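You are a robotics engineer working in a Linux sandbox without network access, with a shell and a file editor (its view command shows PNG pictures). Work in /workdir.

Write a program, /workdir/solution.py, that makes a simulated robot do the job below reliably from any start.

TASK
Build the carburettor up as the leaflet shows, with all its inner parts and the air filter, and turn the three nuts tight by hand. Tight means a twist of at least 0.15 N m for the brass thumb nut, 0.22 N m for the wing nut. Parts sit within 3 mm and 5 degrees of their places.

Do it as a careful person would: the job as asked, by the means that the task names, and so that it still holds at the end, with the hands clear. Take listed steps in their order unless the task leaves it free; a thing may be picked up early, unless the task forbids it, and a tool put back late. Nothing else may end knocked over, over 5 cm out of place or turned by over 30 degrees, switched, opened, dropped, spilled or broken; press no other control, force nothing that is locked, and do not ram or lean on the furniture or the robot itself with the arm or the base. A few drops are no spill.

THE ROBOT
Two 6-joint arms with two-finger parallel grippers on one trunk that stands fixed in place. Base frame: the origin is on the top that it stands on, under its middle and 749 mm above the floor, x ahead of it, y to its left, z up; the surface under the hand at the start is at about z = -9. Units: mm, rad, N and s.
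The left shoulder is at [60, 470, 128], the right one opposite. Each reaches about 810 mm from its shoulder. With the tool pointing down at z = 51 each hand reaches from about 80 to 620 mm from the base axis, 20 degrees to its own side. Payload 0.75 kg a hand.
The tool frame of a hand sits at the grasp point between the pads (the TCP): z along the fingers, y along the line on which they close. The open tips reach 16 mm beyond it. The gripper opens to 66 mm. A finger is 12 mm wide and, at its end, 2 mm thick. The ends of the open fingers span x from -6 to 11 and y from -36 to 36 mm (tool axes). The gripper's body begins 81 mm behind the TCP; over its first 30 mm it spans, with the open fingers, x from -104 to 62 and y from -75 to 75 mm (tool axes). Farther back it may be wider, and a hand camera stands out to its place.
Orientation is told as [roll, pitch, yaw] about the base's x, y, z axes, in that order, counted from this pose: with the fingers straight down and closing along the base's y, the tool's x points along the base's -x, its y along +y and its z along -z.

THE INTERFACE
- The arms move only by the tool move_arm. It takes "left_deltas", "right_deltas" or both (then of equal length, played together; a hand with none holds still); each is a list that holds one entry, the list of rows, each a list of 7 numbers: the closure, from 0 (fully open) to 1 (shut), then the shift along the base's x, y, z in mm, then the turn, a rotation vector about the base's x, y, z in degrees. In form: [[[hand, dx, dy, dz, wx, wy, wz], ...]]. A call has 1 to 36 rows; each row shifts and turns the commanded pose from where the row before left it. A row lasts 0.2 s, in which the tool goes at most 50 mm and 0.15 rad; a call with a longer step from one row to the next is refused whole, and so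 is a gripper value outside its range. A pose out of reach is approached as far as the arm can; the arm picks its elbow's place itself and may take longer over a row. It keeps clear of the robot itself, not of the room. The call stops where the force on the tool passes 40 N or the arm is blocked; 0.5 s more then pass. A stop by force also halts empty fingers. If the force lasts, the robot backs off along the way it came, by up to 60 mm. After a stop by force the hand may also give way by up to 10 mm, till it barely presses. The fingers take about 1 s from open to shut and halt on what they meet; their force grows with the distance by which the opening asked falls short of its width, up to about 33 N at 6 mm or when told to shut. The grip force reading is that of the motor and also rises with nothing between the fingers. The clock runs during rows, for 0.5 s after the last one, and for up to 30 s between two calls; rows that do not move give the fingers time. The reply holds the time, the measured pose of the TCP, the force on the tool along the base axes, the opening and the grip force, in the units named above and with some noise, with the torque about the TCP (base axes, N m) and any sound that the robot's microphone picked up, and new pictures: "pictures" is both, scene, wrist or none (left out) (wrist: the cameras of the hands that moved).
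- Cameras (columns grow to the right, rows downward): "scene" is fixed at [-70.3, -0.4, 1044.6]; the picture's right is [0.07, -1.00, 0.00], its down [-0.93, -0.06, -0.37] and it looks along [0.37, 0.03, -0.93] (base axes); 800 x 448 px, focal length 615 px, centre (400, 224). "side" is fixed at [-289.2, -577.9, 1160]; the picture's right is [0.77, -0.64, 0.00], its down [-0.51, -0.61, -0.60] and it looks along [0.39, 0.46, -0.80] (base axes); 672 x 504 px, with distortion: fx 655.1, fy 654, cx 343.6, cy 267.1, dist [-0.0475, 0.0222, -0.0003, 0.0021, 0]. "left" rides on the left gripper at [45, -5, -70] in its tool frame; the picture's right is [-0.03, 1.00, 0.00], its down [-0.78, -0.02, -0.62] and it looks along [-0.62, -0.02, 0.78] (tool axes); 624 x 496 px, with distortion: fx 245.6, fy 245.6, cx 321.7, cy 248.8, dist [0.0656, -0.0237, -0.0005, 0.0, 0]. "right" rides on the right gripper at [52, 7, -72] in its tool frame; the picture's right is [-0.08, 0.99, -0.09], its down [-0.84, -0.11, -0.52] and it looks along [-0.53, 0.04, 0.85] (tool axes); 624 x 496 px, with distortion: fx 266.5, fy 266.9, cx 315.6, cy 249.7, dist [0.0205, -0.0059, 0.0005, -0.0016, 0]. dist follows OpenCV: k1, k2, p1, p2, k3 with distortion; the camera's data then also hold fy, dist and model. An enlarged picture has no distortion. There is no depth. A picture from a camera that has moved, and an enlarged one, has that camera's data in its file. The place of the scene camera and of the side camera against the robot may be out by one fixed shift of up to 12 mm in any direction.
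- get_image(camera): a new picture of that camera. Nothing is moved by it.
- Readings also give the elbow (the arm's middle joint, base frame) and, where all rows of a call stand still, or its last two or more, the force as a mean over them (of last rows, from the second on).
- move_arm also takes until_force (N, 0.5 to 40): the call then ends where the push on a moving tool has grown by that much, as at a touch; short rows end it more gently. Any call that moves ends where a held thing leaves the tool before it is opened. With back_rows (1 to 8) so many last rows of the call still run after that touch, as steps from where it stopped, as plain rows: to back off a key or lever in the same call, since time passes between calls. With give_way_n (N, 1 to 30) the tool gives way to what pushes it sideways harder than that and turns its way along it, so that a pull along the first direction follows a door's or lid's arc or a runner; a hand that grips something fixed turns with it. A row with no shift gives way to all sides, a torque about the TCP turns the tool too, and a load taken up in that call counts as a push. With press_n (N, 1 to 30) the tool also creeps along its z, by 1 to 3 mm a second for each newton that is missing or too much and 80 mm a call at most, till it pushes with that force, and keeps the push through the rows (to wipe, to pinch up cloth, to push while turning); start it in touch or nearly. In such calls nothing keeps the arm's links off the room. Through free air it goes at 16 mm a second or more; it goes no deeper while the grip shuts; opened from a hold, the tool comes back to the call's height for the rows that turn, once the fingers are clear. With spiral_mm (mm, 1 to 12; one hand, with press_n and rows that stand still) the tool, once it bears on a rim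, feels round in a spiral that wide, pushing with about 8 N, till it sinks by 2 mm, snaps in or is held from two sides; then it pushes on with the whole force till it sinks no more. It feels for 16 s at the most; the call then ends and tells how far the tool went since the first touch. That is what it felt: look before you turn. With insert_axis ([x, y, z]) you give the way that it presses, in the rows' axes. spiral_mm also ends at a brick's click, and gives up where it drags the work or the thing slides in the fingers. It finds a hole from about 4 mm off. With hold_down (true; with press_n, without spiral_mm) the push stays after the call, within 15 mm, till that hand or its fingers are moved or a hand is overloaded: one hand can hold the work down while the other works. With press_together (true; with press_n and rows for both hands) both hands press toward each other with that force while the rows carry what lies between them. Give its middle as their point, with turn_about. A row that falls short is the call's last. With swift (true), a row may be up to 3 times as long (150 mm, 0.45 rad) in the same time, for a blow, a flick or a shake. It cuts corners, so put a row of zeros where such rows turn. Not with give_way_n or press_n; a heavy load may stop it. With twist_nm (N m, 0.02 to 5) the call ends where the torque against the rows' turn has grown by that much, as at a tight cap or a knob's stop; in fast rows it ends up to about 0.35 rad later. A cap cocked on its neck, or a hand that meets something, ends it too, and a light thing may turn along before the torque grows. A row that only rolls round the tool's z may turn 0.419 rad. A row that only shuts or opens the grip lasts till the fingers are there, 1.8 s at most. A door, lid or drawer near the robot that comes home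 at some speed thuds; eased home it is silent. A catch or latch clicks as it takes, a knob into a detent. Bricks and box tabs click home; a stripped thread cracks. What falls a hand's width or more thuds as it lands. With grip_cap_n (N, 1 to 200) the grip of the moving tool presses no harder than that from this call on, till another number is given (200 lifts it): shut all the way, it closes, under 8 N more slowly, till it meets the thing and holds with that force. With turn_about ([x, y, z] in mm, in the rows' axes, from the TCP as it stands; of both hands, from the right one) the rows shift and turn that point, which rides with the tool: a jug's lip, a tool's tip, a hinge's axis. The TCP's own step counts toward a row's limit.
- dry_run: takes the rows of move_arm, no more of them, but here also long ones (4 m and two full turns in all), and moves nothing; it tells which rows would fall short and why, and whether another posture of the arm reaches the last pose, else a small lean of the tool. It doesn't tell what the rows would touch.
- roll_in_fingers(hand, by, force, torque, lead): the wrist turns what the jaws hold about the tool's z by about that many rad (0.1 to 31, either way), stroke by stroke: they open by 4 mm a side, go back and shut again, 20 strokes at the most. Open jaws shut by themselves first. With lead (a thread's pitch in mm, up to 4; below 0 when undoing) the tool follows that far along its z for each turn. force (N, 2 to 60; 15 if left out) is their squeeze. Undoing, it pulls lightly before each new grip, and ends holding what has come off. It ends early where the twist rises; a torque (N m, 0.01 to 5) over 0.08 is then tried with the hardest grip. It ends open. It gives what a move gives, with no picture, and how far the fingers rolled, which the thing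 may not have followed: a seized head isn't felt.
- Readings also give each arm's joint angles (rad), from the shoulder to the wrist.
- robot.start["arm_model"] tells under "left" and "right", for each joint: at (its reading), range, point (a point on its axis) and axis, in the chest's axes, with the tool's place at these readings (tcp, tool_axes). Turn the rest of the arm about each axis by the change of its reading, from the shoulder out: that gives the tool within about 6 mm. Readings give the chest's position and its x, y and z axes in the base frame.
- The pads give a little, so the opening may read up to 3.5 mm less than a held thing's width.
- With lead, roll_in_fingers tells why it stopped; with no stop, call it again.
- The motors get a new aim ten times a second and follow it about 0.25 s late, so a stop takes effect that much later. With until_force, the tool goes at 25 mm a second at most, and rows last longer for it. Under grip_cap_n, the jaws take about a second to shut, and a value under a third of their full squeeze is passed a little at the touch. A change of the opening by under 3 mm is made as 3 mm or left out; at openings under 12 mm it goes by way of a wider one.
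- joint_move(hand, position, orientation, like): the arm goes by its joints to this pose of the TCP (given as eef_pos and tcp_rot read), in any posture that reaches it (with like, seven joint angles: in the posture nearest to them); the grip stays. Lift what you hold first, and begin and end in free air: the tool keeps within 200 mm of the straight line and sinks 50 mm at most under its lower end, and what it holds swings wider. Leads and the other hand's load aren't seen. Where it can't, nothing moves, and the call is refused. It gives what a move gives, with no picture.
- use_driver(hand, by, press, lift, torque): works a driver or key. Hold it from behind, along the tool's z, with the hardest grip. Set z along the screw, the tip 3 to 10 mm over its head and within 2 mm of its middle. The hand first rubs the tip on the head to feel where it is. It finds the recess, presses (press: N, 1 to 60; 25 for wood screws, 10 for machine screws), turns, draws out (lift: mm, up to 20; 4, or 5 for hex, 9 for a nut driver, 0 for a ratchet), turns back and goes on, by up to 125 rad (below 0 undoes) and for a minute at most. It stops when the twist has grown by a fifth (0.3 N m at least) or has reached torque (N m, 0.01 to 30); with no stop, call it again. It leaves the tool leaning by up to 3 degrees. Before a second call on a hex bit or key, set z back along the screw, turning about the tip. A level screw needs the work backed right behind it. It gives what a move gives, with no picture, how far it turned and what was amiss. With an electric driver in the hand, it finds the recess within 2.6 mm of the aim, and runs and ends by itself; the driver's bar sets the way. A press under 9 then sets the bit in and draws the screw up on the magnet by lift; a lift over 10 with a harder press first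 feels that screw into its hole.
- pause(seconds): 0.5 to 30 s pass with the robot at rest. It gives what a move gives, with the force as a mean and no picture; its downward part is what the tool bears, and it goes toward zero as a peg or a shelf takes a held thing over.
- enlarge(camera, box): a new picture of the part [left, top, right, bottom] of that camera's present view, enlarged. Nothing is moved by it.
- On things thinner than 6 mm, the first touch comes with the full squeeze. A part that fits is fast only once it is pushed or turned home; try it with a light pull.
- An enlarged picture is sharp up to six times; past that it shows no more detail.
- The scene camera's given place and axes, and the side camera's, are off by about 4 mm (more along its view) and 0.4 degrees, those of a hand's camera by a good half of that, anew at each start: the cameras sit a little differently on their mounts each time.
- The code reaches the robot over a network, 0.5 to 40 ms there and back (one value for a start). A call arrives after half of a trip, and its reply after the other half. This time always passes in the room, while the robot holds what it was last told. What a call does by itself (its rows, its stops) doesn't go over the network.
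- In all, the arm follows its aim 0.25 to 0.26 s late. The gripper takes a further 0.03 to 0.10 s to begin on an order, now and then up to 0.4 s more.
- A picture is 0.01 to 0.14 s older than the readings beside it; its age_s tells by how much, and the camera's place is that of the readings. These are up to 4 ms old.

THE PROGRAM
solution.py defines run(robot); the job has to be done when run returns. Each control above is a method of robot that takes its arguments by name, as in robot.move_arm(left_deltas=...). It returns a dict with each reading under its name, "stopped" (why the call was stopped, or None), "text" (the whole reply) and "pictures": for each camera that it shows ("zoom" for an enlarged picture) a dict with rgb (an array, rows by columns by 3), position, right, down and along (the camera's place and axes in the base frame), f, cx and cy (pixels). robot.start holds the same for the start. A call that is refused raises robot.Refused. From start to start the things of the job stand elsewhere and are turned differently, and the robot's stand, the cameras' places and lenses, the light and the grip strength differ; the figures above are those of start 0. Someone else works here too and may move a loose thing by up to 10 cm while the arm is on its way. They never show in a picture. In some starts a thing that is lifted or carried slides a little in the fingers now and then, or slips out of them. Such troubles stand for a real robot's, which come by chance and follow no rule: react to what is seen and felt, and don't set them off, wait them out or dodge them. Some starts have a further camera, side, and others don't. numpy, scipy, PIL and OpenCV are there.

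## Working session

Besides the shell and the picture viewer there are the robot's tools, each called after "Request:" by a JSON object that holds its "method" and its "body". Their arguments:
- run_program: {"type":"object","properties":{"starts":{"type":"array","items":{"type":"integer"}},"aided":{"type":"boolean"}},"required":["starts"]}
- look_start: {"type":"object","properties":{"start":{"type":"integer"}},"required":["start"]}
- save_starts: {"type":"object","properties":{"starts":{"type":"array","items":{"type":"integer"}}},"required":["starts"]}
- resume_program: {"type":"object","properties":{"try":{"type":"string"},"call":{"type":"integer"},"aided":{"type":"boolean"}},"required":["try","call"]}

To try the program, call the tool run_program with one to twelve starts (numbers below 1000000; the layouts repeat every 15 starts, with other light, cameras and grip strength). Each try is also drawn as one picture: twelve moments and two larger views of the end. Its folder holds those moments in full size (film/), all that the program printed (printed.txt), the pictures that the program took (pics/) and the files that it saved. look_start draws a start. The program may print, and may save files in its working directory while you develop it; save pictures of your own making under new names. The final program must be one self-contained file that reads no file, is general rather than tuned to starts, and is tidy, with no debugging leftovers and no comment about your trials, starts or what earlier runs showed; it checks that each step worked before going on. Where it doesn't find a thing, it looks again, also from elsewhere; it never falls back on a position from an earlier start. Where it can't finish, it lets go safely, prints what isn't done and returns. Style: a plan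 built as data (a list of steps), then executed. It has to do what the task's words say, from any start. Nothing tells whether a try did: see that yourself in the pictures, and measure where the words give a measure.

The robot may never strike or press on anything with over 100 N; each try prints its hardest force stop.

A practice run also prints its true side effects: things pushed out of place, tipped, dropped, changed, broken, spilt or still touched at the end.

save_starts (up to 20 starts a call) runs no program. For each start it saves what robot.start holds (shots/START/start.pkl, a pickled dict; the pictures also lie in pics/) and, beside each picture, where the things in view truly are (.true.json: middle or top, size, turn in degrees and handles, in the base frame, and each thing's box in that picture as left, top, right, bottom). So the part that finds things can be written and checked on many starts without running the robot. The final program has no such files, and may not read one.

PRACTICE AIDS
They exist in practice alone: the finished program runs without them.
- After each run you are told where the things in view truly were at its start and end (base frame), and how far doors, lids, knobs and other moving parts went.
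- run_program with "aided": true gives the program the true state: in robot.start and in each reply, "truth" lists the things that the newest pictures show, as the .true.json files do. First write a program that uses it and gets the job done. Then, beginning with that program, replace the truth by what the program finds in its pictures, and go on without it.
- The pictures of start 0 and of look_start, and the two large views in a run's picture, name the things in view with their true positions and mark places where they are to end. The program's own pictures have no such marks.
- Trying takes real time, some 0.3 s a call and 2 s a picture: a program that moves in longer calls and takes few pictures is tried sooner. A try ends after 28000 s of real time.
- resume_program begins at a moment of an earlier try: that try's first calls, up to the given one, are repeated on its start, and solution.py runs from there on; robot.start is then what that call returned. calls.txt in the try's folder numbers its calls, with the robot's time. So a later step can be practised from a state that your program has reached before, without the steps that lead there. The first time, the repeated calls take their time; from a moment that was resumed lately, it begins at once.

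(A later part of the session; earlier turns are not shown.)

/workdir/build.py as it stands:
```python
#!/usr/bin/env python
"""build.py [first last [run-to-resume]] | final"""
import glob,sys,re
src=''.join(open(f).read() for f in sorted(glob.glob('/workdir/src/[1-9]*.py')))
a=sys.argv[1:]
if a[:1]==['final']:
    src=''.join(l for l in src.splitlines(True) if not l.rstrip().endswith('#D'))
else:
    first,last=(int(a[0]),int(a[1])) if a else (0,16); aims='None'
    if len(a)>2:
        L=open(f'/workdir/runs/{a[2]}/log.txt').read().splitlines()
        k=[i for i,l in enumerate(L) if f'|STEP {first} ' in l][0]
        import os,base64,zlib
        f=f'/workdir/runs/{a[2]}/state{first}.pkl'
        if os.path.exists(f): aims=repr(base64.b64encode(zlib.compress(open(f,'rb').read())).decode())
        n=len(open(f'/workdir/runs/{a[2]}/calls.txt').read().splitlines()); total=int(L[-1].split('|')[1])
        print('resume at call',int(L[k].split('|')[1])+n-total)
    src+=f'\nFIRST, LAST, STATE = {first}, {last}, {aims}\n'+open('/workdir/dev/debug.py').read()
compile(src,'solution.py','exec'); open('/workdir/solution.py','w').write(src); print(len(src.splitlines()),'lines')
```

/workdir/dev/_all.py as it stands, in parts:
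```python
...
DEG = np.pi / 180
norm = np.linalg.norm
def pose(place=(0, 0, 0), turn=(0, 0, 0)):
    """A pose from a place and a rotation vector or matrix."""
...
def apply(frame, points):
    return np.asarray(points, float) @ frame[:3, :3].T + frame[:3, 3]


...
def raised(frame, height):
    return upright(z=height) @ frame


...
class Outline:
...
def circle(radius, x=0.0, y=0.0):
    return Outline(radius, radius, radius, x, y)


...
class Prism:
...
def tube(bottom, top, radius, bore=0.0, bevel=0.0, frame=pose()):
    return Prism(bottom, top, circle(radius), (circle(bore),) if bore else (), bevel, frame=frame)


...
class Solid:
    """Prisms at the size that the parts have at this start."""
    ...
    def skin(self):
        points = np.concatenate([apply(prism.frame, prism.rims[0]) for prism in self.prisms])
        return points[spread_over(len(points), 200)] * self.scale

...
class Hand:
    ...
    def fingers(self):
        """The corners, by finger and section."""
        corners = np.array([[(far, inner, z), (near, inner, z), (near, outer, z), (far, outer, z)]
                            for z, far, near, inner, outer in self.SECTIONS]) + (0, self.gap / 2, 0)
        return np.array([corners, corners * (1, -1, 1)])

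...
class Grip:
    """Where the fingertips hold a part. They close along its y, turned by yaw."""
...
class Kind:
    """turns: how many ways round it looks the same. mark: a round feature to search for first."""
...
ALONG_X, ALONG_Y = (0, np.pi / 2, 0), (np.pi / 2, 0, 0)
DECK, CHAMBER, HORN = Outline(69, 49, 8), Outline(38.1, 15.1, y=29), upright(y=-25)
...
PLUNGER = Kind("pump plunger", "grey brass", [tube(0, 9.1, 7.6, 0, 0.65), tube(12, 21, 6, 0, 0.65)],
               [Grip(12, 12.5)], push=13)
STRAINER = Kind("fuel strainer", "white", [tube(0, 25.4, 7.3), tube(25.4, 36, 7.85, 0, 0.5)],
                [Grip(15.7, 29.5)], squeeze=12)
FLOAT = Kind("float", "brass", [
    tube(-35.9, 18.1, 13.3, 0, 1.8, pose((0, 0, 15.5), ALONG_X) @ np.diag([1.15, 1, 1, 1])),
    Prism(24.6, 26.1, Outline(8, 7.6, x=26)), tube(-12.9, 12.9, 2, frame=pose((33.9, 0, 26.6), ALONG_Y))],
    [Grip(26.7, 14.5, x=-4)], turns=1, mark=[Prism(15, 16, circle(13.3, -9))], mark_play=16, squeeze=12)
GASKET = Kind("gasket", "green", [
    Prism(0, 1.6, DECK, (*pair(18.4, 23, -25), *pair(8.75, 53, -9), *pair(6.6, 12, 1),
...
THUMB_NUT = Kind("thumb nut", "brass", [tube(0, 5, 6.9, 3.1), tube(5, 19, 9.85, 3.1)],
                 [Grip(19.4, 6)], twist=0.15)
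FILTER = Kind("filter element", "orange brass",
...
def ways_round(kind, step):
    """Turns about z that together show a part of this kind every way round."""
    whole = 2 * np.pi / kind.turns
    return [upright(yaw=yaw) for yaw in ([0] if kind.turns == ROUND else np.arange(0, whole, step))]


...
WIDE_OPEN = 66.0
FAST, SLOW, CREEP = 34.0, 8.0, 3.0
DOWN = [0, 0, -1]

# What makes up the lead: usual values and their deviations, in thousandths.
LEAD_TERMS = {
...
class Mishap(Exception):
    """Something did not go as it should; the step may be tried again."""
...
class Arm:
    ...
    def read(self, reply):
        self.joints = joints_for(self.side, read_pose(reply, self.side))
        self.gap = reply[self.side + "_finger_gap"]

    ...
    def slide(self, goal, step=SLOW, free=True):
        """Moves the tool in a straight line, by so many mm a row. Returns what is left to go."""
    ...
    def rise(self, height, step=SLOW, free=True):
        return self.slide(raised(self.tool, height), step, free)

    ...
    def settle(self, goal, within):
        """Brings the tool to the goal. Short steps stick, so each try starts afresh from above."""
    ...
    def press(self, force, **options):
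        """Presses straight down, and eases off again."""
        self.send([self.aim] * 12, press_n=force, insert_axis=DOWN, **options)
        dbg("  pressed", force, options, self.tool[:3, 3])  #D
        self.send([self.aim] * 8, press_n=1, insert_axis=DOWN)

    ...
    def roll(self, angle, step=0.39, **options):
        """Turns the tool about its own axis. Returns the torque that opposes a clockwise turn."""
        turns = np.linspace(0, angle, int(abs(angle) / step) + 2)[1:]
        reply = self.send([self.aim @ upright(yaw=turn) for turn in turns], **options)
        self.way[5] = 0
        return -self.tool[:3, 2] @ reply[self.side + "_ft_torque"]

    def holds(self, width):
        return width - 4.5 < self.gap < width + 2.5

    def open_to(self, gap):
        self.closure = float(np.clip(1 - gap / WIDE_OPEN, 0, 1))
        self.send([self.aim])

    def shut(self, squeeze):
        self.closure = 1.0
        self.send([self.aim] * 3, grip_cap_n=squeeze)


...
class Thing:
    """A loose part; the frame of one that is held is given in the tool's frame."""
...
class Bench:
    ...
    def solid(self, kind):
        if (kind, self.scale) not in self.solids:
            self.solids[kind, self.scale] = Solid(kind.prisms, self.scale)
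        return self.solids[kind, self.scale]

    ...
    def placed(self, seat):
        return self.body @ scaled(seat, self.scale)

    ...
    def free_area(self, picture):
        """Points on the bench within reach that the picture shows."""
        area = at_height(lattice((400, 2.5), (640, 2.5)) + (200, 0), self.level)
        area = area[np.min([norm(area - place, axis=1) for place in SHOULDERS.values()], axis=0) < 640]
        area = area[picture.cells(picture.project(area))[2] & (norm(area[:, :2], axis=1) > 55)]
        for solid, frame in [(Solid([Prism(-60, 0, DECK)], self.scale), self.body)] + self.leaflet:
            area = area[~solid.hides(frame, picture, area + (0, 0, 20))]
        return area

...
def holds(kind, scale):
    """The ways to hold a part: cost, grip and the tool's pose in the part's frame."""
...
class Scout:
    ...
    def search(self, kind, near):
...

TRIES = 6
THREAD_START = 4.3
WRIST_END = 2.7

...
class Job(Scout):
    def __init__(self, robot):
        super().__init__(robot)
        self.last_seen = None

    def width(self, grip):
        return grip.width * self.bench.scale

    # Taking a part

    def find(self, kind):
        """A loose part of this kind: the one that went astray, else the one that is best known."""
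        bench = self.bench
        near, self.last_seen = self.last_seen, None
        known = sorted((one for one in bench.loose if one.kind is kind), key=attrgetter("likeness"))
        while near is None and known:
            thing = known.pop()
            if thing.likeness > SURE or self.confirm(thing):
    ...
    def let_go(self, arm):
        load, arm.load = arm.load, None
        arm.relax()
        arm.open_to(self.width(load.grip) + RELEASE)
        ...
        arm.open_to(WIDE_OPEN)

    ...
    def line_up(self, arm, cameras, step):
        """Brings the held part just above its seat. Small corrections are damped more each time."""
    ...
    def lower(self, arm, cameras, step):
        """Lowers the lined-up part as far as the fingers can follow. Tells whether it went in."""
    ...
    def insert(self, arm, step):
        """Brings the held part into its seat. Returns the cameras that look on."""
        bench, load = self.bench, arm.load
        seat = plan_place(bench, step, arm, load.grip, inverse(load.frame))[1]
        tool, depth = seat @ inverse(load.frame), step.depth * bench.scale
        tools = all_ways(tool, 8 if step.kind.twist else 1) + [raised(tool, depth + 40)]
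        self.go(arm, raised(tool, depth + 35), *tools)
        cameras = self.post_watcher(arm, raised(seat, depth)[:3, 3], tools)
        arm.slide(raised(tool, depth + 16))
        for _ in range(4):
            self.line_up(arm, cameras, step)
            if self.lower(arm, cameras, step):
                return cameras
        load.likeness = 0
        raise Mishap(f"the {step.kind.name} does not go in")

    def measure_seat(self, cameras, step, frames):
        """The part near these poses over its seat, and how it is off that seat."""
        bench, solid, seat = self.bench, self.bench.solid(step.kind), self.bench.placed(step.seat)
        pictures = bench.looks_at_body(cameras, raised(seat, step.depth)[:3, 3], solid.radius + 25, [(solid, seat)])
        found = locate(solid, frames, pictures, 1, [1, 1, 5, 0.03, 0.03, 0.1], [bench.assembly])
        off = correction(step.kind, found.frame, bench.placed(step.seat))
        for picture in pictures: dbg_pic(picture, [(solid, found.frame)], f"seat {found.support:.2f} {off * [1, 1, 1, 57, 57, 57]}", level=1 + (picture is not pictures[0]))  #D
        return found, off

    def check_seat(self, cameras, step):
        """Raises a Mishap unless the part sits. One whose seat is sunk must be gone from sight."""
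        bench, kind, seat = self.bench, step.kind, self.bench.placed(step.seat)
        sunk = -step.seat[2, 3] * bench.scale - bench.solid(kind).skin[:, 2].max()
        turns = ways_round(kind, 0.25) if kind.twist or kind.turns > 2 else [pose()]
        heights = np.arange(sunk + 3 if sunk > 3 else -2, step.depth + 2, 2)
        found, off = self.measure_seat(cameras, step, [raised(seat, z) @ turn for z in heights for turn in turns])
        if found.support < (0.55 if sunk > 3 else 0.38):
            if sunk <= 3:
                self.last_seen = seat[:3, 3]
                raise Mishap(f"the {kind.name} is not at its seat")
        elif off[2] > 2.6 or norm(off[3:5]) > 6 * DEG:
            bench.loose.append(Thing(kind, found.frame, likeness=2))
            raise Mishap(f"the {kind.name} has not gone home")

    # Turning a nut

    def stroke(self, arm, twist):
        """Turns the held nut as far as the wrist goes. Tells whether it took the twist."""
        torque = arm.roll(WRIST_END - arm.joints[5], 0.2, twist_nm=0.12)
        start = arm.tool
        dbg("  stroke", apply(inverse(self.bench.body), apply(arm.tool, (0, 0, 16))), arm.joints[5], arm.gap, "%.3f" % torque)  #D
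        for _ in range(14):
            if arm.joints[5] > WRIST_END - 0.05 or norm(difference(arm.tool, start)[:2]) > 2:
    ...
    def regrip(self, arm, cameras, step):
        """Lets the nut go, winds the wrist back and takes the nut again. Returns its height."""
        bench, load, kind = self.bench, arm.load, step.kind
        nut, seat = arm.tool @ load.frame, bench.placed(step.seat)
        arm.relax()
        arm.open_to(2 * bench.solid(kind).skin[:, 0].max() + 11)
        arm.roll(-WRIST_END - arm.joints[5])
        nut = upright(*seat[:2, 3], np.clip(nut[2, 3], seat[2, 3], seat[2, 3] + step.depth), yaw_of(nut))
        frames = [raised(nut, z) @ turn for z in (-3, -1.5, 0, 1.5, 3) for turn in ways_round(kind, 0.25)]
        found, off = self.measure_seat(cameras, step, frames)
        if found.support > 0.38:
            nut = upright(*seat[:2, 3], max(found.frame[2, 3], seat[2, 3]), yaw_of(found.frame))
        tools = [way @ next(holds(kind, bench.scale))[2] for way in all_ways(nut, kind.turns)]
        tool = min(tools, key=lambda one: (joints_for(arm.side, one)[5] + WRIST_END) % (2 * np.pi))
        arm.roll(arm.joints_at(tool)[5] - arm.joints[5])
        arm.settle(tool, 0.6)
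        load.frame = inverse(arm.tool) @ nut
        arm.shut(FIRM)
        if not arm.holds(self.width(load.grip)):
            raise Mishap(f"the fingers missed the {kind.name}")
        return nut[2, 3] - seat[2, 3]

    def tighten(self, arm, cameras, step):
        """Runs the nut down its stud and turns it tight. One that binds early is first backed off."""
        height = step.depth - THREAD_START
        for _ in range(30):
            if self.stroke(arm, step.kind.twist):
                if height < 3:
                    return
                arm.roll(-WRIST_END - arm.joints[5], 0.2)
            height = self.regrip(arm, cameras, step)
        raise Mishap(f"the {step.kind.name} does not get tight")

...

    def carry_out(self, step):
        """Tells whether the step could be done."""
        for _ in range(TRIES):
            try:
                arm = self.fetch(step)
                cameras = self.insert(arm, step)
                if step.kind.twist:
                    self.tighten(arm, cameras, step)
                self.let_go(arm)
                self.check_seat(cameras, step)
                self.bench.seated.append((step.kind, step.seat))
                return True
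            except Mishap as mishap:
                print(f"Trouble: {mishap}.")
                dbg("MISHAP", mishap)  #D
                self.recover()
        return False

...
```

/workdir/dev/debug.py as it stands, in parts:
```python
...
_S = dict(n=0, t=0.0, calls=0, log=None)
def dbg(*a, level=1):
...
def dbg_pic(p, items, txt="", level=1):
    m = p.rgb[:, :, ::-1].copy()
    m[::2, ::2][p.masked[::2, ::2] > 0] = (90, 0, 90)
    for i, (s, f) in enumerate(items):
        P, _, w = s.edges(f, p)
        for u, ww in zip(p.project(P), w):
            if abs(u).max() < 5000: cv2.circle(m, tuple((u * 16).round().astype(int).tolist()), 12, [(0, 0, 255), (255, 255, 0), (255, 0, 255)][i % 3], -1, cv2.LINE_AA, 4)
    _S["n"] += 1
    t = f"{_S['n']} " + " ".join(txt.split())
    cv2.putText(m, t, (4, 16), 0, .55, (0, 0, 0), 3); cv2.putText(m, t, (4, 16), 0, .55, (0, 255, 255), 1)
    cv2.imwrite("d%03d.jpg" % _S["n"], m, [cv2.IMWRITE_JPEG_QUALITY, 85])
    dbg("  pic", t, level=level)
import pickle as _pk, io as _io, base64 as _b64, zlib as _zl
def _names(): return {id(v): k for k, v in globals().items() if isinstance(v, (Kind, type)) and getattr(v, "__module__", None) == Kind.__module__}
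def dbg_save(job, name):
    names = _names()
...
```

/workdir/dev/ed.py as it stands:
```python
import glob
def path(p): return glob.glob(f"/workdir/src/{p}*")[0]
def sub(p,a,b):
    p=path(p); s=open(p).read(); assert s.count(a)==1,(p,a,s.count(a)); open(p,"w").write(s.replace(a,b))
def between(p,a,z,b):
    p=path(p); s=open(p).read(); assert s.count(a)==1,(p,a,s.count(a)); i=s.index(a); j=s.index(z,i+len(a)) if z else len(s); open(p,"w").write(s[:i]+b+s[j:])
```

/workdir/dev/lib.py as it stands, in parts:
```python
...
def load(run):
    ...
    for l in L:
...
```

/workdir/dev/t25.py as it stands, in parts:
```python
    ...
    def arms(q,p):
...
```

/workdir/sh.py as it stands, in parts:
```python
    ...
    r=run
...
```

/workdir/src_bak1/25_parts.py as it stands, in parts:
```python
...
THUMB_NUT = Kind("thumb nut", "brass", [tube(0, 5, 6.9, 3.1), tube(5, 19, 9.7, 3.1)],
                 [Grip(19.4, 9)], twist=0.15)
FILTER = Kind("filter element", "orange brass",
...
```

```bash
cd /workdir && PYTHONPATH=dev python - <<'E'
from ed import *
between('25','FLOAT = Kind(','GASKET =','''FLOAT = Kind("float", "brass", [
    tube(-35.9, 18.5, 13.9, 0, 1.9, pose((0, 0, 15.5), ALONG_X) @ np.diag([1.1, 1, 1, 1])),
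    Prism(21.7, 22.8, Outline(7.7, 7.9, x=26.2)), tube(-13.4, 13.4, 1.25, frame=pose((33.9, 0, 23), ALONG_Y))],
    [Grip(27.6, 11.5, x=-6)], turns=1, mark=[Prism(15, 16, circle(13.9, -9))], mark_play=16, squeeze=15)
''')
sub('25','[Grip(12, 12.5)], push=13','[Grip(12, 14)], push=13')
sub('25','[Grip(19.4, 6)]','[Grip(19.4, 9)]')
sub('60',"for solid, frame in [(Solid([Prism(-60, 0, DECK)], self.scale), self.body)] + self.leaflet:","for solid, frame in [(Solid([Prism(-60, 25, DECK)], self.scale), self.body)] + self.leaflet:")
between('80','        arm.slide(raised(tool, depth + 16))\n','    def measure_seat','''        try:
            arm.slide(raised(tool, depth + 16))
            for _ in range(4):
                self.line_up(arm, cameras, step)
                if self.lower(arm, cameras, step):
                    return cameras
        except Mishap:
            if self.still_holds(arm):
                raise
            print(f"The {step.kind.name} has slipped out over its seat.")
            return cameras
        load.likeness = 0
        raise Mishap(f"the {step.kind.name} does not go in")

''')
between('80','    def check_seat(','    # Turning a nut','''    def push_home(self, arm, kind, frame):
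        """Presses on the top of a part with the tips of the shut fingers."""
        top = apply(frame, (0, 0, self.bench.solid(kind).skin[:, 2].max() + 4))
        start = arm.tool
        arm.shut(kind.squeeze)
        arm.settle(pose(top - apply(start, FINGERTIP)) @ start, 0.7)
        arm.press(kind.push + 5)
        arm.slide(start)
        arm.open_to(WIDE_OPEN)

    def check_seat(self, arm, cameras, step):
        """Raises a Mishap unless the part sits. One whose seat is sunk must be gone from sight."""
        bench, kind, seat = self.bench, step.kind, self.bench.placed(step.seat)
        sunk = -step.seat[2, 3] * bench.scale - bench.solid(kind).skin[:, 2].max()
        turns = ways_round(kind, 0.25) if kind.twist or kind.turns > 2 else [pose()]
        heights = np.arange(sunk + 3 if sunk > 3 else -2, step.depth + 2, 2)
        frames = [raised(seat, z) @ turn for z in heights for turn in turns]
        found, off = self.measure_seat(cameras, step, frames)
        if kind.push and found.support > 0.38 and off[2] > 1:
            self.push_home(arm, kind, found.frame)
            found, off = self.measure_seat(cameras, step, frames)
        if found.support < (0.55 if sunk > 3 else 0.38):
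            if sunk <= 3:
                self.last_seen = seat[:3, 3]
                raise Mishap(f"the {kind.name} is not at its seat")
        elif off[2] > 2.6 or norm(off[3:5]) > 6 * DEG:
            bench.loose.append(Thing(kind, found.frame, likeness=2))
            raise Mishap(f"the {kind.name} has not gone home")

''')
sub('80',"""        arm.roll(-WRIST_END - arm.joints[5])
        nut =""","""        arm.rise(7)
        arm.roll(-WRIST_END - arm.joints[5])
        nut =""")
between('80','        height = step.depth - THREAD_START\n','    def carry_out','''        height, mishaps = step.depth - THREAD_START, 0
        for _ in range(30):
            if arm.holds(self.width(arm.load.grip)) and self.stroke(arm, step.kind.twist):
                if height < 3:
                    return
                arm.roll(-WRIST_END - arm.joints[5], 0.2)
            try:
                height = self.regrip(arm, cameras, step)
            except Mishap as mishap:
                dbg("MISHAP", mishap)  #D
                mishaps += 1
                if mishaps > 3:
                    raise mishap
        raise Mishap(f"the {step.kind.name} does not get tight")

    # The steps

    def recover(self):
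        """After a mishap: notes a part that has left the fingers, and frees that hand."""
        for arm in self.bench.arms.values():
            if arm.load and not self.still_holds(arm):
                self.last_seen = (arm.tool @ arm.load.frame)[:3, 3]
                dbg("  lost at", self.last_seen, arm.gap)  #D
                with suppress(Mishap):
                    self.let_go(arm)

''')
sub('80',"self.check_seat(cameras, step)","self.check_seat(arm, cameras, step)")
sub('80','''    # Taking a part
''','''    def still_holds(self, arm):
        arm.read(self.robot.pause(seconds=1.5))
        return arm.holds(self.width(arm.load.grip))

    # Taking a part
''')
sub('50','DOWN = [0, 0, -1]\n','DOWN = [0, 0, -1]\nFINGERTIP = np.array([3.4, 0, 16])\n')
s=open('dev/debug.py').read()
s=s.replace("""    dbg("  pic", t, level=level)
""","""    dbg("  pic", t, level=level)
    import pickle
    with open("pics.pkl", "ab") as f: pickle.dump((_S["n"], _S["calls"], txt, p.frame, p.focal, p.centre, cv2.imencode(".png", p.masked)[1], [(s.scale if hasattr(s, "scale") else 0, fr) for s, fr in items]), f)
""")
open('dev/debug.py','w').write(s)
sub('80','TRIES = 6\n','TRIES = 6\nTRIES = 3  #D\n')
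E
./build.py
```

```text
2135 lines
```

Request:
{"method": "run_program", "body": {"starts": [0,22,3,1], "aided": true}}

```text
start 0: the program ran to its end; ended at 1778 s after 1013 calls; force stops 0; side effects: none; picture: runs/022_start0/film.png
truly, at the start (base frame, mm): brass emulsion tube middle [250.0, 320.0, 13.0], turned -96.0 degrees; brass emulsion tube middle [246.0, 284.0, 13.0], turned -96.0 degrees; pump spring middle [242.0, 246.0, 3.0], turned -96.0 degrees; pump plunger middle [239.0, 209.0, 5.0], turned -96.0 degrees; fuel strainer middle [256.0, 412.0, 9.0], turned -95.0 degrees; grey choke tube middle [326.0, 205.0, 6.0], turned -94.0 degrees; grey choke tube middle [323.0, 267.0, 6.0], turned -100.0 degrees; booster venturi middle [333.0, 342.0, -2.0], turned -91.0 degrees; booster venturi middle [368.0, 430.0, -2.0], turned -94.0 degrees; brass float middle [421.0, 176.0, 6.0], turned -69.0 degrees; green gasket middle [228.0, -121.0, 2.0], turned -96.0 degrees; top cover middle [166.0, -316.0, 28.0], turned -118.0 degrees; filter element middle [445.0, 308.0, 10.0], turned -109.0 degrees; filter lid middle [408.0, -123.0, -1.0], turned -79.0 degrees; brass thumb nut middle [423.0, -258.0, 0.0], turned -90.0 degrees; brass thumb nut middle [378.0, -329.0, 0.0], turned -124.0 degrees
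truly, at the end (base frame, mm): brass emulsion tube middle [279.0, 71.0, 55.0], turned -79.0 degrees; brass emulsion tube middle [276.0, 48.0, 55.0], turned 160.0 degrees; pump spring middle [263.0, 9.0, 44.0], turned -104.0 degrees; pump plunger middle [263.0, 8.0, 63.0], turned -109.0 degrees; fuel strainer middle [273.0, 113.0, 54.0], turned -175.0 degrees; grey choke tube middle [249.0, 39.0, 51.0], turned -116.0 degrees; grey choke tube middle [254.0, 85.0, 51.0], turned -141.0 degrees; booster venturi middle [249.0, 39.0, 69.0], turned -95.0 degrees; booster venturi middle [254.0, 85.0, 69.0], turned 144.0 degrees; brass float middle [305.0, 57.0, 52.0], turned -95.0 degrees; green gasket middle [277.0, 60.0, 63.0], turned -96.0 degrees; top cover middle [259.0, 62.0, 102.0], turned -96.0 degrees; filter element middle [252.0, 62.0, 100.0], turned -147.0 degrees; filter lid middle [252.0, 62.0, 123.0], turned -53.0 degrees; brass thumb nut middle [305.0, 0.0, 85.0], turned -9.0 degrees; brass thumb nut middle [316.0, 113.0, 85.0], turned 19.0 degrees
Trouble: the wing nut does not go in.
Trouble: there is no place to put the wing nut down.
Trouble: there is no place to put the wing nut down.
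Not done: wing nut.

start 22: the program ran to its end; ended at 586 s after 380 calls; force stops 0; side effects: cb float is still touched; picture: runs/022_start22/film.png
truly, at the start (base frame, mm): brass emulsion tube middle [289.0, 335.0, 15.0], turned -97.0 degrees; brass emulsion tube middle [285.0, 302.0, 15.0], turned -97.0 degrees; pump spring middle [281.0, 267.0, 5.0], turned -97.0 degrees; pump plunger middle [276.0, 231.0, 7.0], turned -97.0 degrees; fuel strainer middle [237.0, 419.0, 11.0], turned -133.0 degrees; grey choke tube middle [324.0, 218.0, 8.0], turned -94.0 degrees; grey choke tube middle [336.0, 281.0, 8.0], turned -105.0 degrees; booster venturi middle [402.0, 302.0, 1.0], turned -102.0 degrees; booster venturi middle [469.0, 328.0, 1.0], turned -132.0 degrees; brass float middle [489.0, 99.0, 8.0], turned -110.0 degrees; green gasket middle [258.0, -102.0, 5.0], turned -97.0 degrees; top cover middle [228.0, -317.0, 29.0], turned -113.0 degrees; filter element middle [515.0, 222.0, 11.0], turned -103.0 degrees; filter lid middle [468.0, -75.0, 2.0], turned -78.0 degrees; brass thumb nut middle [469.0, -206.0, 3.0], turned -61.0 degrees; brass thumb nut middle [360.0, -208.0, 3.0], turned -121.0 degrees
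truly, at the end (base frame, mm): brass emulsion tube middle [313.0, 89.0, 54.0], turned -101.0 degrees; brass emulsion tube middle [310.0, 68.0, 54.0], turned -56.0 degrees; pump spring middle [296.0, 31.0, 44.0], turned -111.0 degrees; pump plunger middle [296.0, 30.0, 62.0], turned -113.0 degrees; fuel strainer middle [308.0, 129.0, 53.0], turned 147.0 degrees; grey choke tube middle [290.0, 102.0, 51.0], turned -113.0 degrees; grey choke tube middle [285.0, 60.0, 51.0], turned -139.0 degrees; booster venturi middle [290.0, 102.0, 67.0], turned 144.0 degrees; booster venturi middle [285.0, 60.0, 67.0], turned 144.0 degrees; brass float middle [337.0, 75.0, 79.0], turned -97.0 degrees; green gasket middle [258.0, -102.0, 5.0], turned -97.0 degrees; top cover middle [228.0, -317.0, 29.0], turned -113.0 degrees; filter element middle [515.0, 222.0, 11.0], turned -103.0 degrees; filter lid middle [468.0, -75.0, 2.0], turned -78.0 degrees; brass thumb nut middle [469.0, -206.0, 3.0], turned -61.0 degrees; brass thumb nut middle [360.0, -208.0, 3.0], turned -121.0 degrees
solution.py:62: RuntimeWarning: invalid value encountered in matmul
  return upright(z=height) @ frame
  r = _umath_linalg.det(a, signature=signature)
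rm/_rotation.pyx", line 1159, in scipy.spatial.transform._rotation.Rotation.from_matrix
    u, s, vh = gufunc(a, signature=signature)
               ~~~~~~^^^^^^^^^^^^^^^^^^^^^^^^
    raise LinAlgError("SVD did not converge")
numpy.linalg.LinAlgError: SVD did not converge

start 3: the program ran to its end; ended at 859 s after 544 calls; force stops 0; side effects: cb float is still touched; picture: runs/022_start3/film.png
truly, at the start (base frame, mm): brass emulsion tube middle [201.0, 261.0, 20.0], turned -84.0 degrees; brass emulsion tube middle [204.0, 227.0, 20.0], turned -84.0 degrees; pump spring middle [208.0, 191.0, 10.0], turned -101.0 degrees; pump plunger middle [213.0, 155.0, 12.0], turned -84.0 degrees; fuel strainer middle [149.0, 222.0, 16.0], turned -109.0 degrees; grey choke tube middle [183.0, 60.0, 13.0], turned -77.0 degrees; grey choke tube middle [288.0, 159.0, 13.0], turned -99.0 degrees; booster venturi middle [134.0, 282.0, 6.0], turned -62.0 degrees; booster venturi middle [312.0, 319.0, 6.0], turned -57.0 degrees; brass float middle [369.0, 57.0, 13.0], turned -91.0 degrees; green gasket middle [273.0, -172.0, 10.0], turned -84.0 degrees; top cover middle [225.0, -381.0, 35.0], turned -100.0 degrees; filter element middle [446.0, 262.0, 17.0], turned -94.0 degrees; filter lid middle [461.0, -137.0, 7.0], turned -113.0 degrees; brass thumb nut middle [343.0, -318.0, 8.0], turned -87.0 degrees; brass thumb nut middle [475.0, -304.0, 8.0], turned -64.0 degrees
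truly, at the end (base frame, mm): brass emulsion tube middle [281.0, 27.0, 60.0], turned -42.0 degrees; brass emulsion tube middle [284.0, 4.0, 60.0], turned 172.0 degrees; pump spring middle [279.0, -35.0, 50.0], turned -113.0 degrees; pump plunger middle [279.0, -36.0, 68.0], turned -84.0 degrees; fuel strainer middle [267.0, 65.0, 59.0], turned -122.0 degrees; grey choke tube middle [260.0, -9.0, 57.0], turned 126.0 degrees; grey choke tube middle [255.0, 34.0, 57.0], turned -107.0 degrees; booster venturi middle [260.0, -9.0, 73.0], turned -87.0 degrees; booster venturi middle [255.0, 34.0, 73.0], turned -84.0 degrees; brass float middle [309.0, 19.0, 85.0], turned -83.0 degrees; green gasket middle [273.0, -172.0, 10.0], turned -84.0 degrees; top cover middle [225.0, -381.0, 35.0], turned -100.0 degrees; filter element middle [446.0, 262.0, 17.0], turned -94.0 degrees; filter lid middle [461.0, -137.0, 7.0], turned -113.0 degrees; brass thumb nut middle [343.0, -318.0, 8.0], turned -87.0 degrees; brass thumb nut middle [475.0, -304.0, 8.0], turned -64.0 degrees
solution.py:62: RuntimeWarning: invalid value encountered in matmul
  return upright(z=height) @ frame
  r = _umath_linalg.det(a, signature=signature)
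rm/_rotation.pyx", line 1159, in scipy.spatial.transform._rotation.Rotation.from_matrix
    u, s, vh = gufunc(a, signature=signature)
               ~~~~~~^^^^^^^^^^^^^^^^^^^^^^^^
    raise LinAlgError("SVD did not converge")
numpy.linalg.LinAlgError: SVD did not converge

start 1: the program ran to its end; ended at 2233 s after 1260 calls; force stops 0; side effects: none; picture: runs/022_start1/film.png
truly, at the start (base frame, mm): brass emulsion tube middle [216.0, 371.0, 14.0], turned -103.0 degrees; brass emulsion tube middle [208.0, 338.0, 14.0], turned -103.0 degrees; pump spring middle [200.0, 304.0, 4.0], turned -103.0 degrees; pump plunger middle [192.0, 270.0, 7.0], turned -103.0 degrees; fuel strainer middle [140.0, 368.0, 10.0], turned -88.0 degrees; grey choke tube middle [122.0, 164.0, 7.0], turned -102.0 degrees; grey choke tube middle [140.0, 305.0, 7.0], turned -79.0 degrees; booster venturi middle [287.0, 381.0, 0.0], turned -105.0 degrees; booster venturi middle [306.0, 466.0, 0.0], turned -92.0 degrees; brass float middle [380.0, 223.0, 8.0], turned -119.0 degrees; green gasket middle [150.0, -63.0, 5.0], turned -111.0 degrees; top cover middle [50.0, -249.0, 29.0], turned -110.0 degrees; filter element middle [389.0, 387.0, 11.0], turned -94.0 degrees; filter lid middle [281.0, -81.0, 1.0], turned -108.0 degrees; brass thumb nut middle [384.0, -154.0, 2.0], turned -142.0 degrees; brass thumb nut middle [352.0, -250.0, 2.0], turned -86.0 degrees
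truly, at the end (base frame, mm): brass emulsion tube middle [214.0, 124.0, 53.0], turned -111.0 degrees; brass emulsion tube middle [208.0, 103.0, 53.0], turned 151.0 degrees; pump spring middle [190.0, 68.0, 44.0], turned -137.0 degrees; pump plunger middle [191.0, 68.0, 61.0], turned -128.0 degrees; fuel strainer middle [213.0, 164.0, 53.0], turned -153.0 degrees; grey choke tube middle [192.0, 140.0, 50.0], turned -86.0 degrees; grey choke tube middle [182.0, 98.0, 50.0], turned -79.0 degrees; booster venturi middle [192.0, 140.0, 66.0], turned 137.0 degrees; booster venturi middle [183.0, 98.0, 66.0], turned 137.0 degrees; brass float middle [236.0, 107.0, 50.0], turned -103.0 degrees; green gasket middle [210.0, 114.0, 61.0], turned -103.0 degrees; top cover middle [193.0, 117.0, 97.0], turned -103.0 degrees; filter element middle [187.0, 119.0, 95.0], turned -152.0 degrees; filter lid middle [188.0, 119.0, 117.0], turned -137.0 degrees; brass thumb nut middle [253.0, 158.0, 82.0], turned -71.0 degrees; brass thumb nut middle [228.0, 55.0, 82.0], turned 40.0 degrees
Trouble: the choke tube is not where it was.
The carburettor is built up.
```

```bash
cd /workdir; W=150 ./lg 022_start1 1 14 16 | grep -v "plan.*inf"; W=150 ./lg 022_start0 1 16 16 | grep -v "plan.*inf" | head -50
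```

```text
951|STEP 14 filter element t=1653 cpu=256
951|  plan filter element 0.00 left [-0.1 0.13 0.56 0. 0.9 -0.11] tilt 0.63
953|  pic 488 inspect filter element 0.76 [ 3.65 0.1 -0.59 -0.02 -0.6 -0.33]
957|  pic 489 inspect filter element 0.75 [-0.59 -0.19 0.14 -0.04 0.18 0.28]
965|  shut 13.70 of 12.99
970|  line up [ -5.33 0.35 -14.9 0.5 1.4 0. ] support 0.64
977|  line up [ 0.01 0.09 -0.62 0.38 0.13 0. ] support 0.61
978|  down to 0.00 left [-0.15 0.43 -1.02 0.01 0.09 0.1 ]
980|  height 0.86 enough 3.00 0.60
986|  pic 504 seat 0.61 [-0.59 0.39 0.34 0.04 0.39 0. ]
986|STEP 15 filter lid t=1709 cpu=264
986|  plan filter lid 0.72 left [-1.26 0.72 -0.38 0.18 0.93 -0.56] tilt 19.10
989|  pic 506 inspect filter lid 0.83 [ 2.35 -1.89 -2.75 -0.14 -0.9 -1. ]
994|  pic 507 inspect filter lid 0.75 [-0.13 -0.28 -0.01 -0.06 -0.11 -1.69]
1002|  shut 31.90 of 35.56
1008|  line up [ -2.69 0.52 -13. 0.95 0.11 0. ] support 0.56
1015|  line up [ 0.35 0.23 -0.95 -0.68 -0.14 0. ] support 0.63
1022|  line up [-0.75 -1.18 -0.21 -0.23 0.35 0. ] support 0.58
1029|  line up [ 0.79 0.63 -2.14 0.19 0.72 0. ] support 0.52
1036|  line up [0.77 0.88 0.37 0.04 0.76 0. ] support 0.55
1040|  line up [-1.62 -0.67 0.65 0.05 -0.08 0. ] support 0.66
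1047|  line up [-1.93 -1.27 0.66 -0.17 -0.14 0. ] support 0.57
1054|  line up [ 2.42 1.44 -2.16 -0.07 0.84 0. ] support 0.53
1060|  down to 14.39 left [ 1.63 1.39 -0.96 0.12 0.16 0.43]
1061|  down to 0.00 left [ 1.4 1.4 -1.42 0.43 0.06 -0.01]
1063|  height 0.06 enough 3.00 0.57
1069|  pic 546 seat 0.62 [ 1.01 -0.41 -0.6 0.7 -0.14 0. ]
1069|STEP 16 wing nut t=1862 cpu=286
1071|  pic 548 confirm wing nut 0.66 [387.42 497.74 -10.13]
1071|  plan wing nut 1.65 left [ 0.09 0.15 0.61 -0.02 0.78 1.34] tilt 1.74
1073|  pic 549 inspect wing nut 0.71 [ 0.07 -0.32 0.8 0.71 1.19 1.73]
1076|  pic 550 inspect wing nut 0.76 [ 0.22 -0.51 -0.14 0.23 -0.09 -0.13]
1082|  shut 12.90 of 13.81
1087|  line up [ -0.43 -2.24 -15.66 2.37 -0.94 1.15] support 0.56
1093|  line up [-0.21 -0.91 -0.98 0.15 -0.89 0.44] support 0.54
1100|  line up [ 0.36 0.08 1.12 3. -1. 0.68] support 0.56
1107|  line up [ 0.59 -0.08 0.4 1.72 -0.02 0.15] support 0.56
1108|  down to 2.00 left [ 0.6 0.13 -2.55 0.02 0.3 0.01]
1110|  height 4.86 enough 4.21 0.57
1111|    TEXT stopped in row 12 (left hand): it sank and bears again, or is held from two sides; the commanded pose is now the measured one ['the left
1111|  pressed 8 {'spiral_mm': 1.5} [176.23 118.39 142.13]
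1114|  height after press 1.47 0.51
1115|  stroke [ 0.05 -23.46 65.25] 2.70 12.90 0.074
1121|  pic 577 seat 0.55 [-0.94 0.28 3.22 1.95 -1.05 53.61]
1128|  stroke [ 0.57 -23.89 69.11] 2.71 12.90 0.056
1134|  pic 581 seat 0.60 [-1.05 0.37 2.82 2.47 -1.57 56.87]
1139|  stroke [ 0.73 -23.29 69.5 ] 2.72 12.90 0.037
1145|  pic 585 seat 0.61 [-1.01 0.32 2.31 2.15 -1.53 57.91]
1151|  stroke [ 0.64 -23.62 69.03] 2.72 12.90 0.052
1157|  pic 589 seat 0.60 [-1.04 0.31 1.92 2.35 -1.59 58.68]
1163|  stroke [ 0.13 -24.49 67.69] 2.72 12.90 0.064
1169|  pic 593 seat 0.63 [-1. 0.31 1.36 2.36 -1.51 58.78]
1173|  stroke [ 0.9 -23.11 67.4 ] 2.71 12.90 0.044
1179|  pic 597 seat 0.64 [-0.99 0.25 0.91 2.07 -1.48 58.67]
1187|  stroke [ 0.78 -23.49 67.12] 2.71 12.90 0.052
1193|  pic 601 seat 0.62 [-1.04 0.39 0.42 2.42 -1.66 57.16]
1198|  stroke [ 0.3 -23.99 66.73] 2.72 12.90 0.051
1204|  pic 605 seat 0.64 [-1. 0.34 -0.07 2.24 -1.51 58.72]
1210|  stroke [ 1.1 -23.13 65.56] 2.72 12.90 0.076
1216|  pic 609 seat 0.62 [-0.94 0.06 -0.43 2.43 -1.67 59.43]
1221|  stroke [ 0.23 -24.22 65.43] 2.72 12.90 0.101
1227|  pic 613 seat 0.62 [-0.91 -0.18 -1.01 2.01 -0.87 59.81]
1233|  stroke [ 0.51 -24.05 66.84] 2.71 12.90 0.064
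1239|  pic 617 seat 0.65 [-0.9 -0.24 -1.46 1.84 -0.78 58.2 ]
1246|    TEXT stopped in row 16 (left hand): the torque grew by the amount asked; the commanded pose is now the measured one ['stopped in row 16 (left
1246|  stroke [ 0.69 -23.4 66.25] 2.44 12.20 -0.062
1247|    twist 0.233 2.47 [ 0.1 0. -0. ] 12.20
1248|    twist 0.233 2.53 [ 0.08 0.01 -0.02] 12.20
1249|    twist 0.241 2.58 [ 0.09 0. -0.01] 12.20
1250|    twist 0.297 2.64 [ 0.1 -0.11 0. ] 12.20
1251|    twist 0.297 2.71 [ 0.18 -0.09 -0.03] 12.20
1257|  pic 621 seat 0.62 [-0.8 -0.41 -1.78 1.24 -0.68 84.8 ]
1260|RESULT 0 left
1260|END t=2233 cpu=335
882|STEP 16 wing nut t=1479 cpu=234
884|  pic 465 confirm wing nut 0.63 [177.25 325.18 -11.07]
884|  plan wing nut 1.33 left [-0.89 -0.25 1.1 -0. 0.69 1.35] tilt 1.50
886|  pic 466 inspect wing nut 0.72 [-0.95 -0.18 0.81 -1.29 2.11 -0.93]
889|  pic 467 inspect wing nut 0.73 [-0.04 0.11 -0.29 1.37 -1.25 -0.05]
897|  shut 13.70 of 14.70
904|  line up [ -0.46 1.37 -15.13 0.29 2.04 -2.35] support 0.59
912|  line up [ 0.32 1.47 -0.33 1.43 -1.52 -1.53] support 0.62
919|  line up [ 0.61 0.55 -0.29 0.74 0.02 1.12] support 0.61
922|  line up [ 0.06 0.59 -0.06 0.81 -0.11 0.49] support 0.61
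923|  down to 0.00 left [ 0.5 0.19 -4.6 0.29 0.48 0.13]
925|  height 4.83 enough 4.64 0.61
926|  pressed 8 {'spiral_mm': 1.5} [254.92 59.2 159.57]
929|  height after press 4.71 0.57
932|  line up [-1.1 -3.15 0.54 1.36 -0.35 -7.43] support 0.59
939|  line up [ 0.57 0.07 0.14 0.94 -1.22 -1.04] support 0.59
943|  line up [-0.21 0.35 -0.69 0.59 1.47 0.17] support 0.59
944|  down to 0.00 left [ 0.41 -0.4 -5.01 0.1 0.33 0.26]
946|  height 5.93 enough 4.64 0.60
947|  pressed 8 {'spiral_mm': 1.5} [253.89 58.76 158.49]
950|  height after press 5.97 0.58
953|  line up [-2.41 -1.83 1.2 2.3 0.05 -0.42] support 0.58
960|  line up [ 0.11 -0.46 1.6 0.85 0.27 -1.09] support 0.53
966|  line up [ 0.12 -0.3 1.3 0.16 0.81 -1.33] support 0.56
967|  down to 0.00 left [-0.1 -0.79 -6.25 0.33 0.25 0.06]
969|  height 4.98 enough 4.63 0.60
970|  pressed 8 {'spiral_mm': 1.5} [253.99 57.34 155.28]
973|  height after press 4.88 0.60
976|  line up [-4.77 -4.03 -1.15 1.47 1. -6.72] support 0.58
982|  line up [ 0.21 -0.4 -0.51 0.5 0.48 0.19] support 0.55
989|  line up [ 0.62 0.36 1.02 -0.35 0.38 -0.16] support 0.56
993|  line up [ 0.34 0.11 0.07 -0.05 -0.27 -0.2 ] support 0.58
994|  down to 2.00 left [ 0.32 -0.2 -2.82 -0.15 0.2 0.04]
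996|  height 6.12 enough 4.62 0.60
997|  pressed 8 {'spiral_mm': 1.5} [253.08 57.78 154.97]
1000|  height after press 6.23 0.59
1001|MISHAP the wing nut does not go in
1002|MISHAP there is no place to put the wing nut down
1003|MISHAP there is no place to put the wing nut down
1004|  put down at [145.44 137.11 7.07]
1013|RESULT 1 left
1013|END t=1778 cpu=291
```

View /workdir/runs/022_start1/film.png

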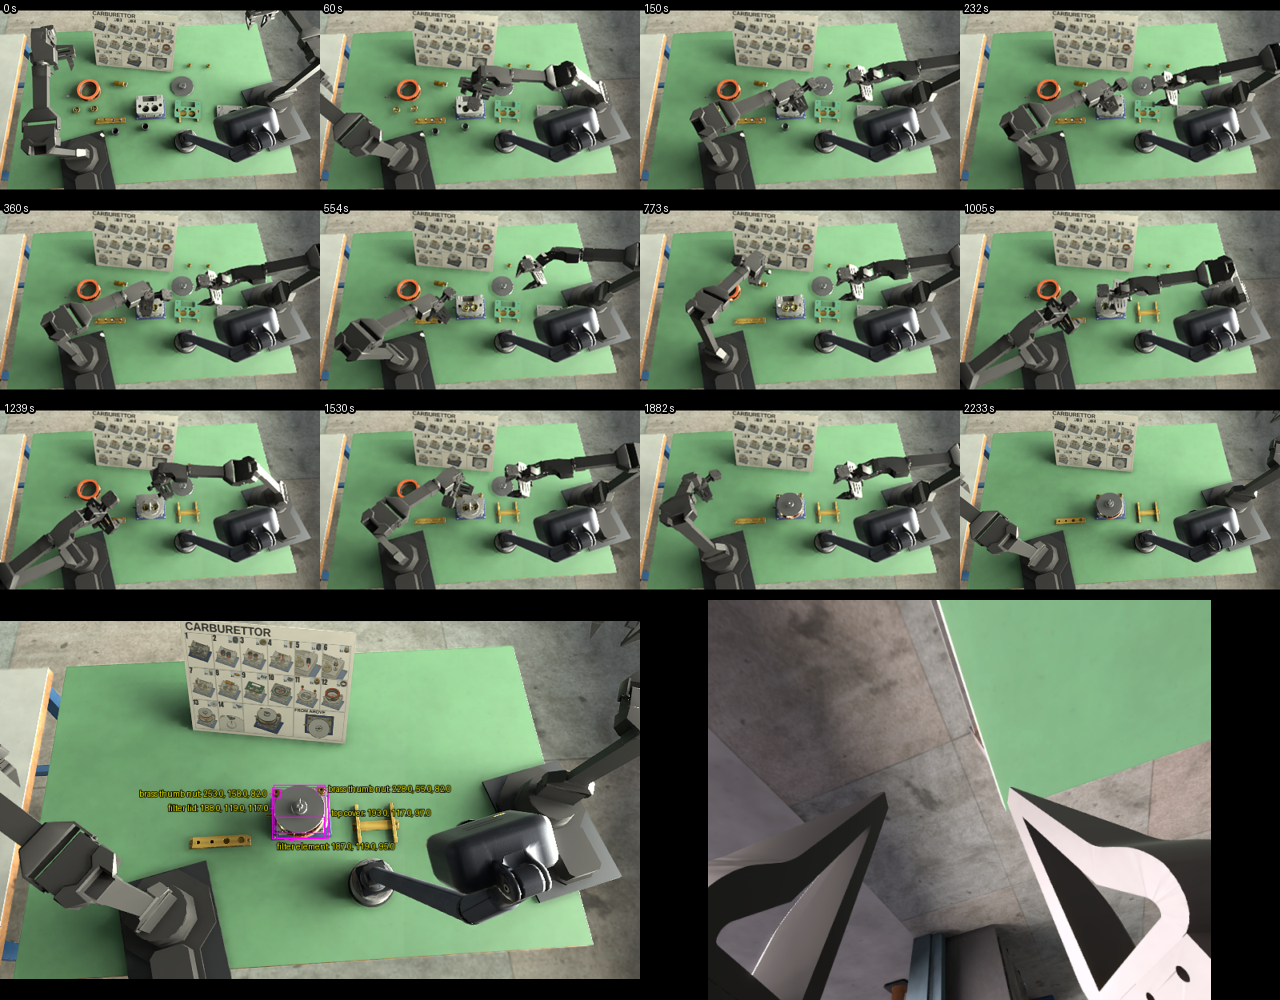

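```bash
cd /workdir && for r in runs/022*; do echo $r $(find $r -maxdepth 1 -type f -newermt 2000-01-01 -printf '%TT\n' | sort | sed -n '1p;$p' | cut -c1-8); done; python sh.py 022_start1 0.6 4 507 538-539 546 565-566 577-578 621-622 022_start0:486-487
```

```text
runs/022_start0 21:06:45 22:58:37
runs/022_start1 21:06:44 22:07:58
runs/022_start22 21:06:44 21:17:43
runs/022_start3 21:06:41 21:22:29
```

View /workdir/v/a.png

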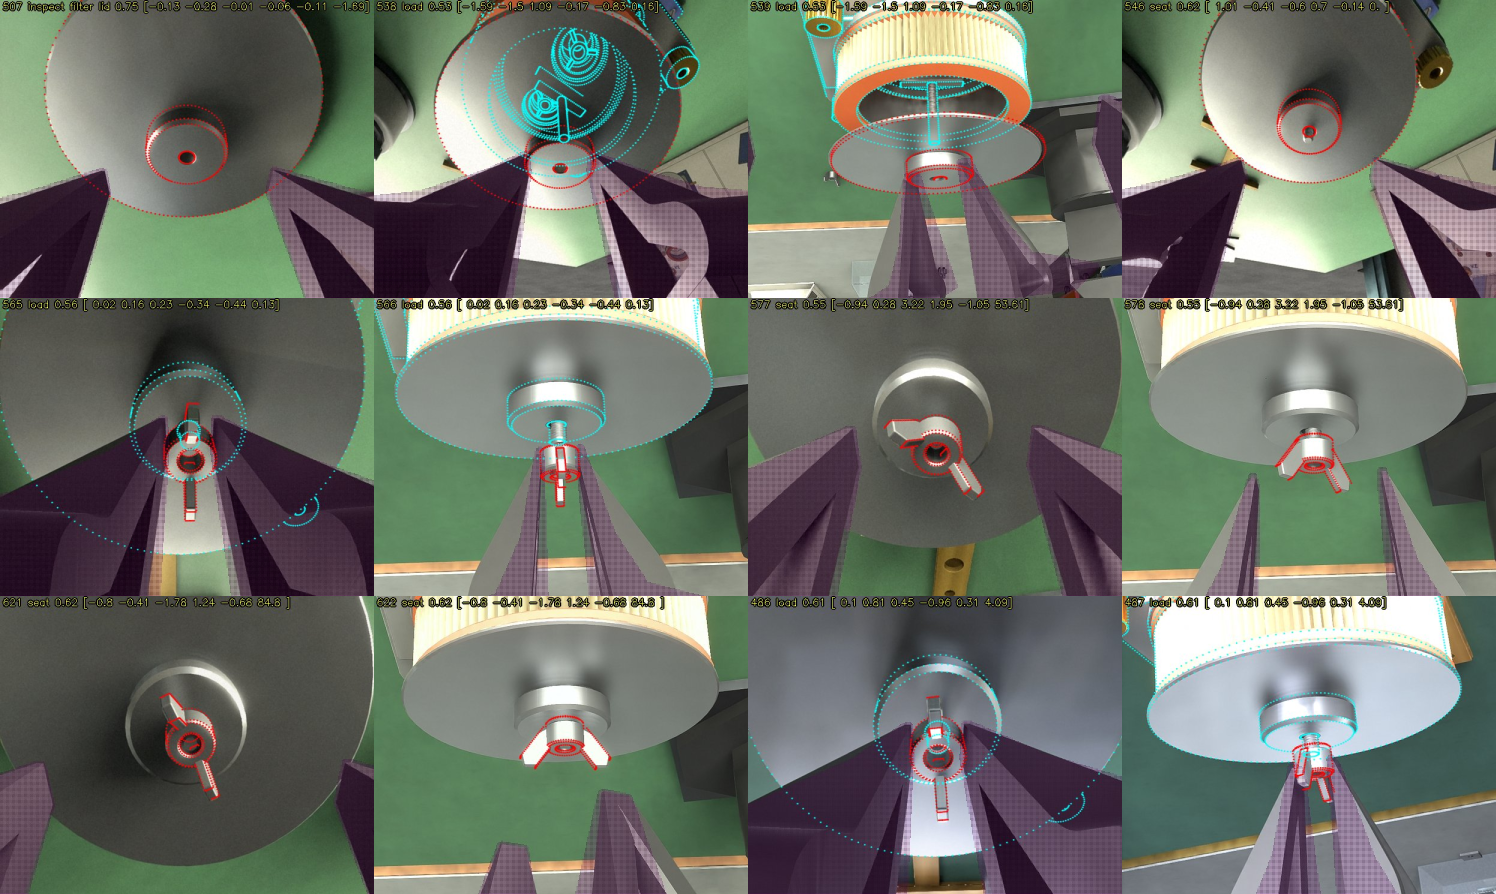

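```bash
cd /workdir && cat > tm.py <<'E'
#!/usr/bin/env python
import sys,os,re
for run in sys.argv[1:]:
    L=open(f'runs/{run}/log.txt').read().splitlines(); out=[]; prev=None
    for l in L:
        m=re.search(r'\|(\d+)\|STEP (\d+) .* t=(\d+)',l) ; e=re.search(r'\|(\d+)\|END t=(\d+)',l)
        if m or e:
            t=os.path.getmtime(f'runs/{run}/state{m[2]}.pkl' if m else f'runs/{run}/log.txt'); sim=int(m[3] if m else e[2])
            if prev: out.append(f'{prev[0]}:{t-prev[1]:.0f}/{sim-prev[2]}')
            prev=(m and m[2],t,sim)
    print(run,' '.join(out))
E
chmod +x tm.py; ./tm.py 022_start0 022_start1 021_start0 022_start3; python - <<'E'
import os,re
run='022_start0'
T={int(l.split()[0]):float(l.split()[1]) for l in open(f'runs/{run}/calls.txt')}
p=None
for l in open(f'runs/{run}/log.txt'):
    m=re.search(r'\|(\d+)\|  pic (\d+) (\w+ \w+)',l)
    if m and int(m[1])>800 and ('load' in l or 'seat' in l or 'inspect' in l):
        t=os.path.getmtime(f'runs/{run}/d{int(m[2]):03d}.jpg'); c=int(m[1])
        if p and c>p[2]: print(c,m[3][:7],f'{t-p[0]:.0f}/{T[c]-p[1]:.0f}',end='; ')
        p=(t,T[c],c)
E
```

```text
022_start0 0:56/70 1:41/39 2:58/54 3:46/42 4:42/41 5:58/59 6:59/58 7:72/66 8:59/58 9:39/38 10:119/78 11:894/122 12:356/230 13:318/297 14:58/68 15:278/80 16:4001/299
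022_start1 0:75/91 1:97/82 2:70/67 3:55/51 4:49/51 5:58/57 6:74/72 7:180/154 8:63/63 9:56/56 10:114/89 11:131/105 12:413/258 13:477/380 14:52/56 15:206/153 16:1338/371
021_start0 0:52/73 1:36/40 2:42/42 3:50/55 4:33/37 5:40/46 6:39/40 7:66/68 8:46/50 9:87/88 10:102/74 11:91/78 12:309/218 13:1465/1166
022_start3 0:79/90 1:109/105 2:113/110 3:71/66 4:47/45 5:106/105 6:81/75 7:79/78 8:59/61 9:43/43
806 inspect 3/6; 818 load 0 20/27; 824 load 0 10/10; 829 load 0 8/8; 832 load 0 5/4; 838 seat 0 8/7; 840 inspect 3/6; 843 inspect 2/4; 855 load 0 20/26; 862 load 0 12/13; 867 load 0 8/9; 872 load 0 8/8; 876 load 0 158/8; 882 seat 0 67/7; 886 inspect 5/8; 889 inspect 2/4; 904 load 0 27/33; 912 load 0 13/14; 919 load 0 12/13; 922 load 0 6/4; 925 load 0 73/4; 929 load 0 751/21; 932 load 0 87/4; 939 load 0 51/13; 943 load 0 9/6; 946 load 0 61/4; 950 load 0 754/21; 953 load 0 101/4; 960 load 0 96/13; 966 load 0 96/11; 969 load 0 105/4; 973 load 0 681/21; 976 load 0 65/4; 982 load 0 13/10; 989 load 0 23/13; 993 load 0 8/6; 996 load 0 62/3; 1000 load 0 792/21; 
```

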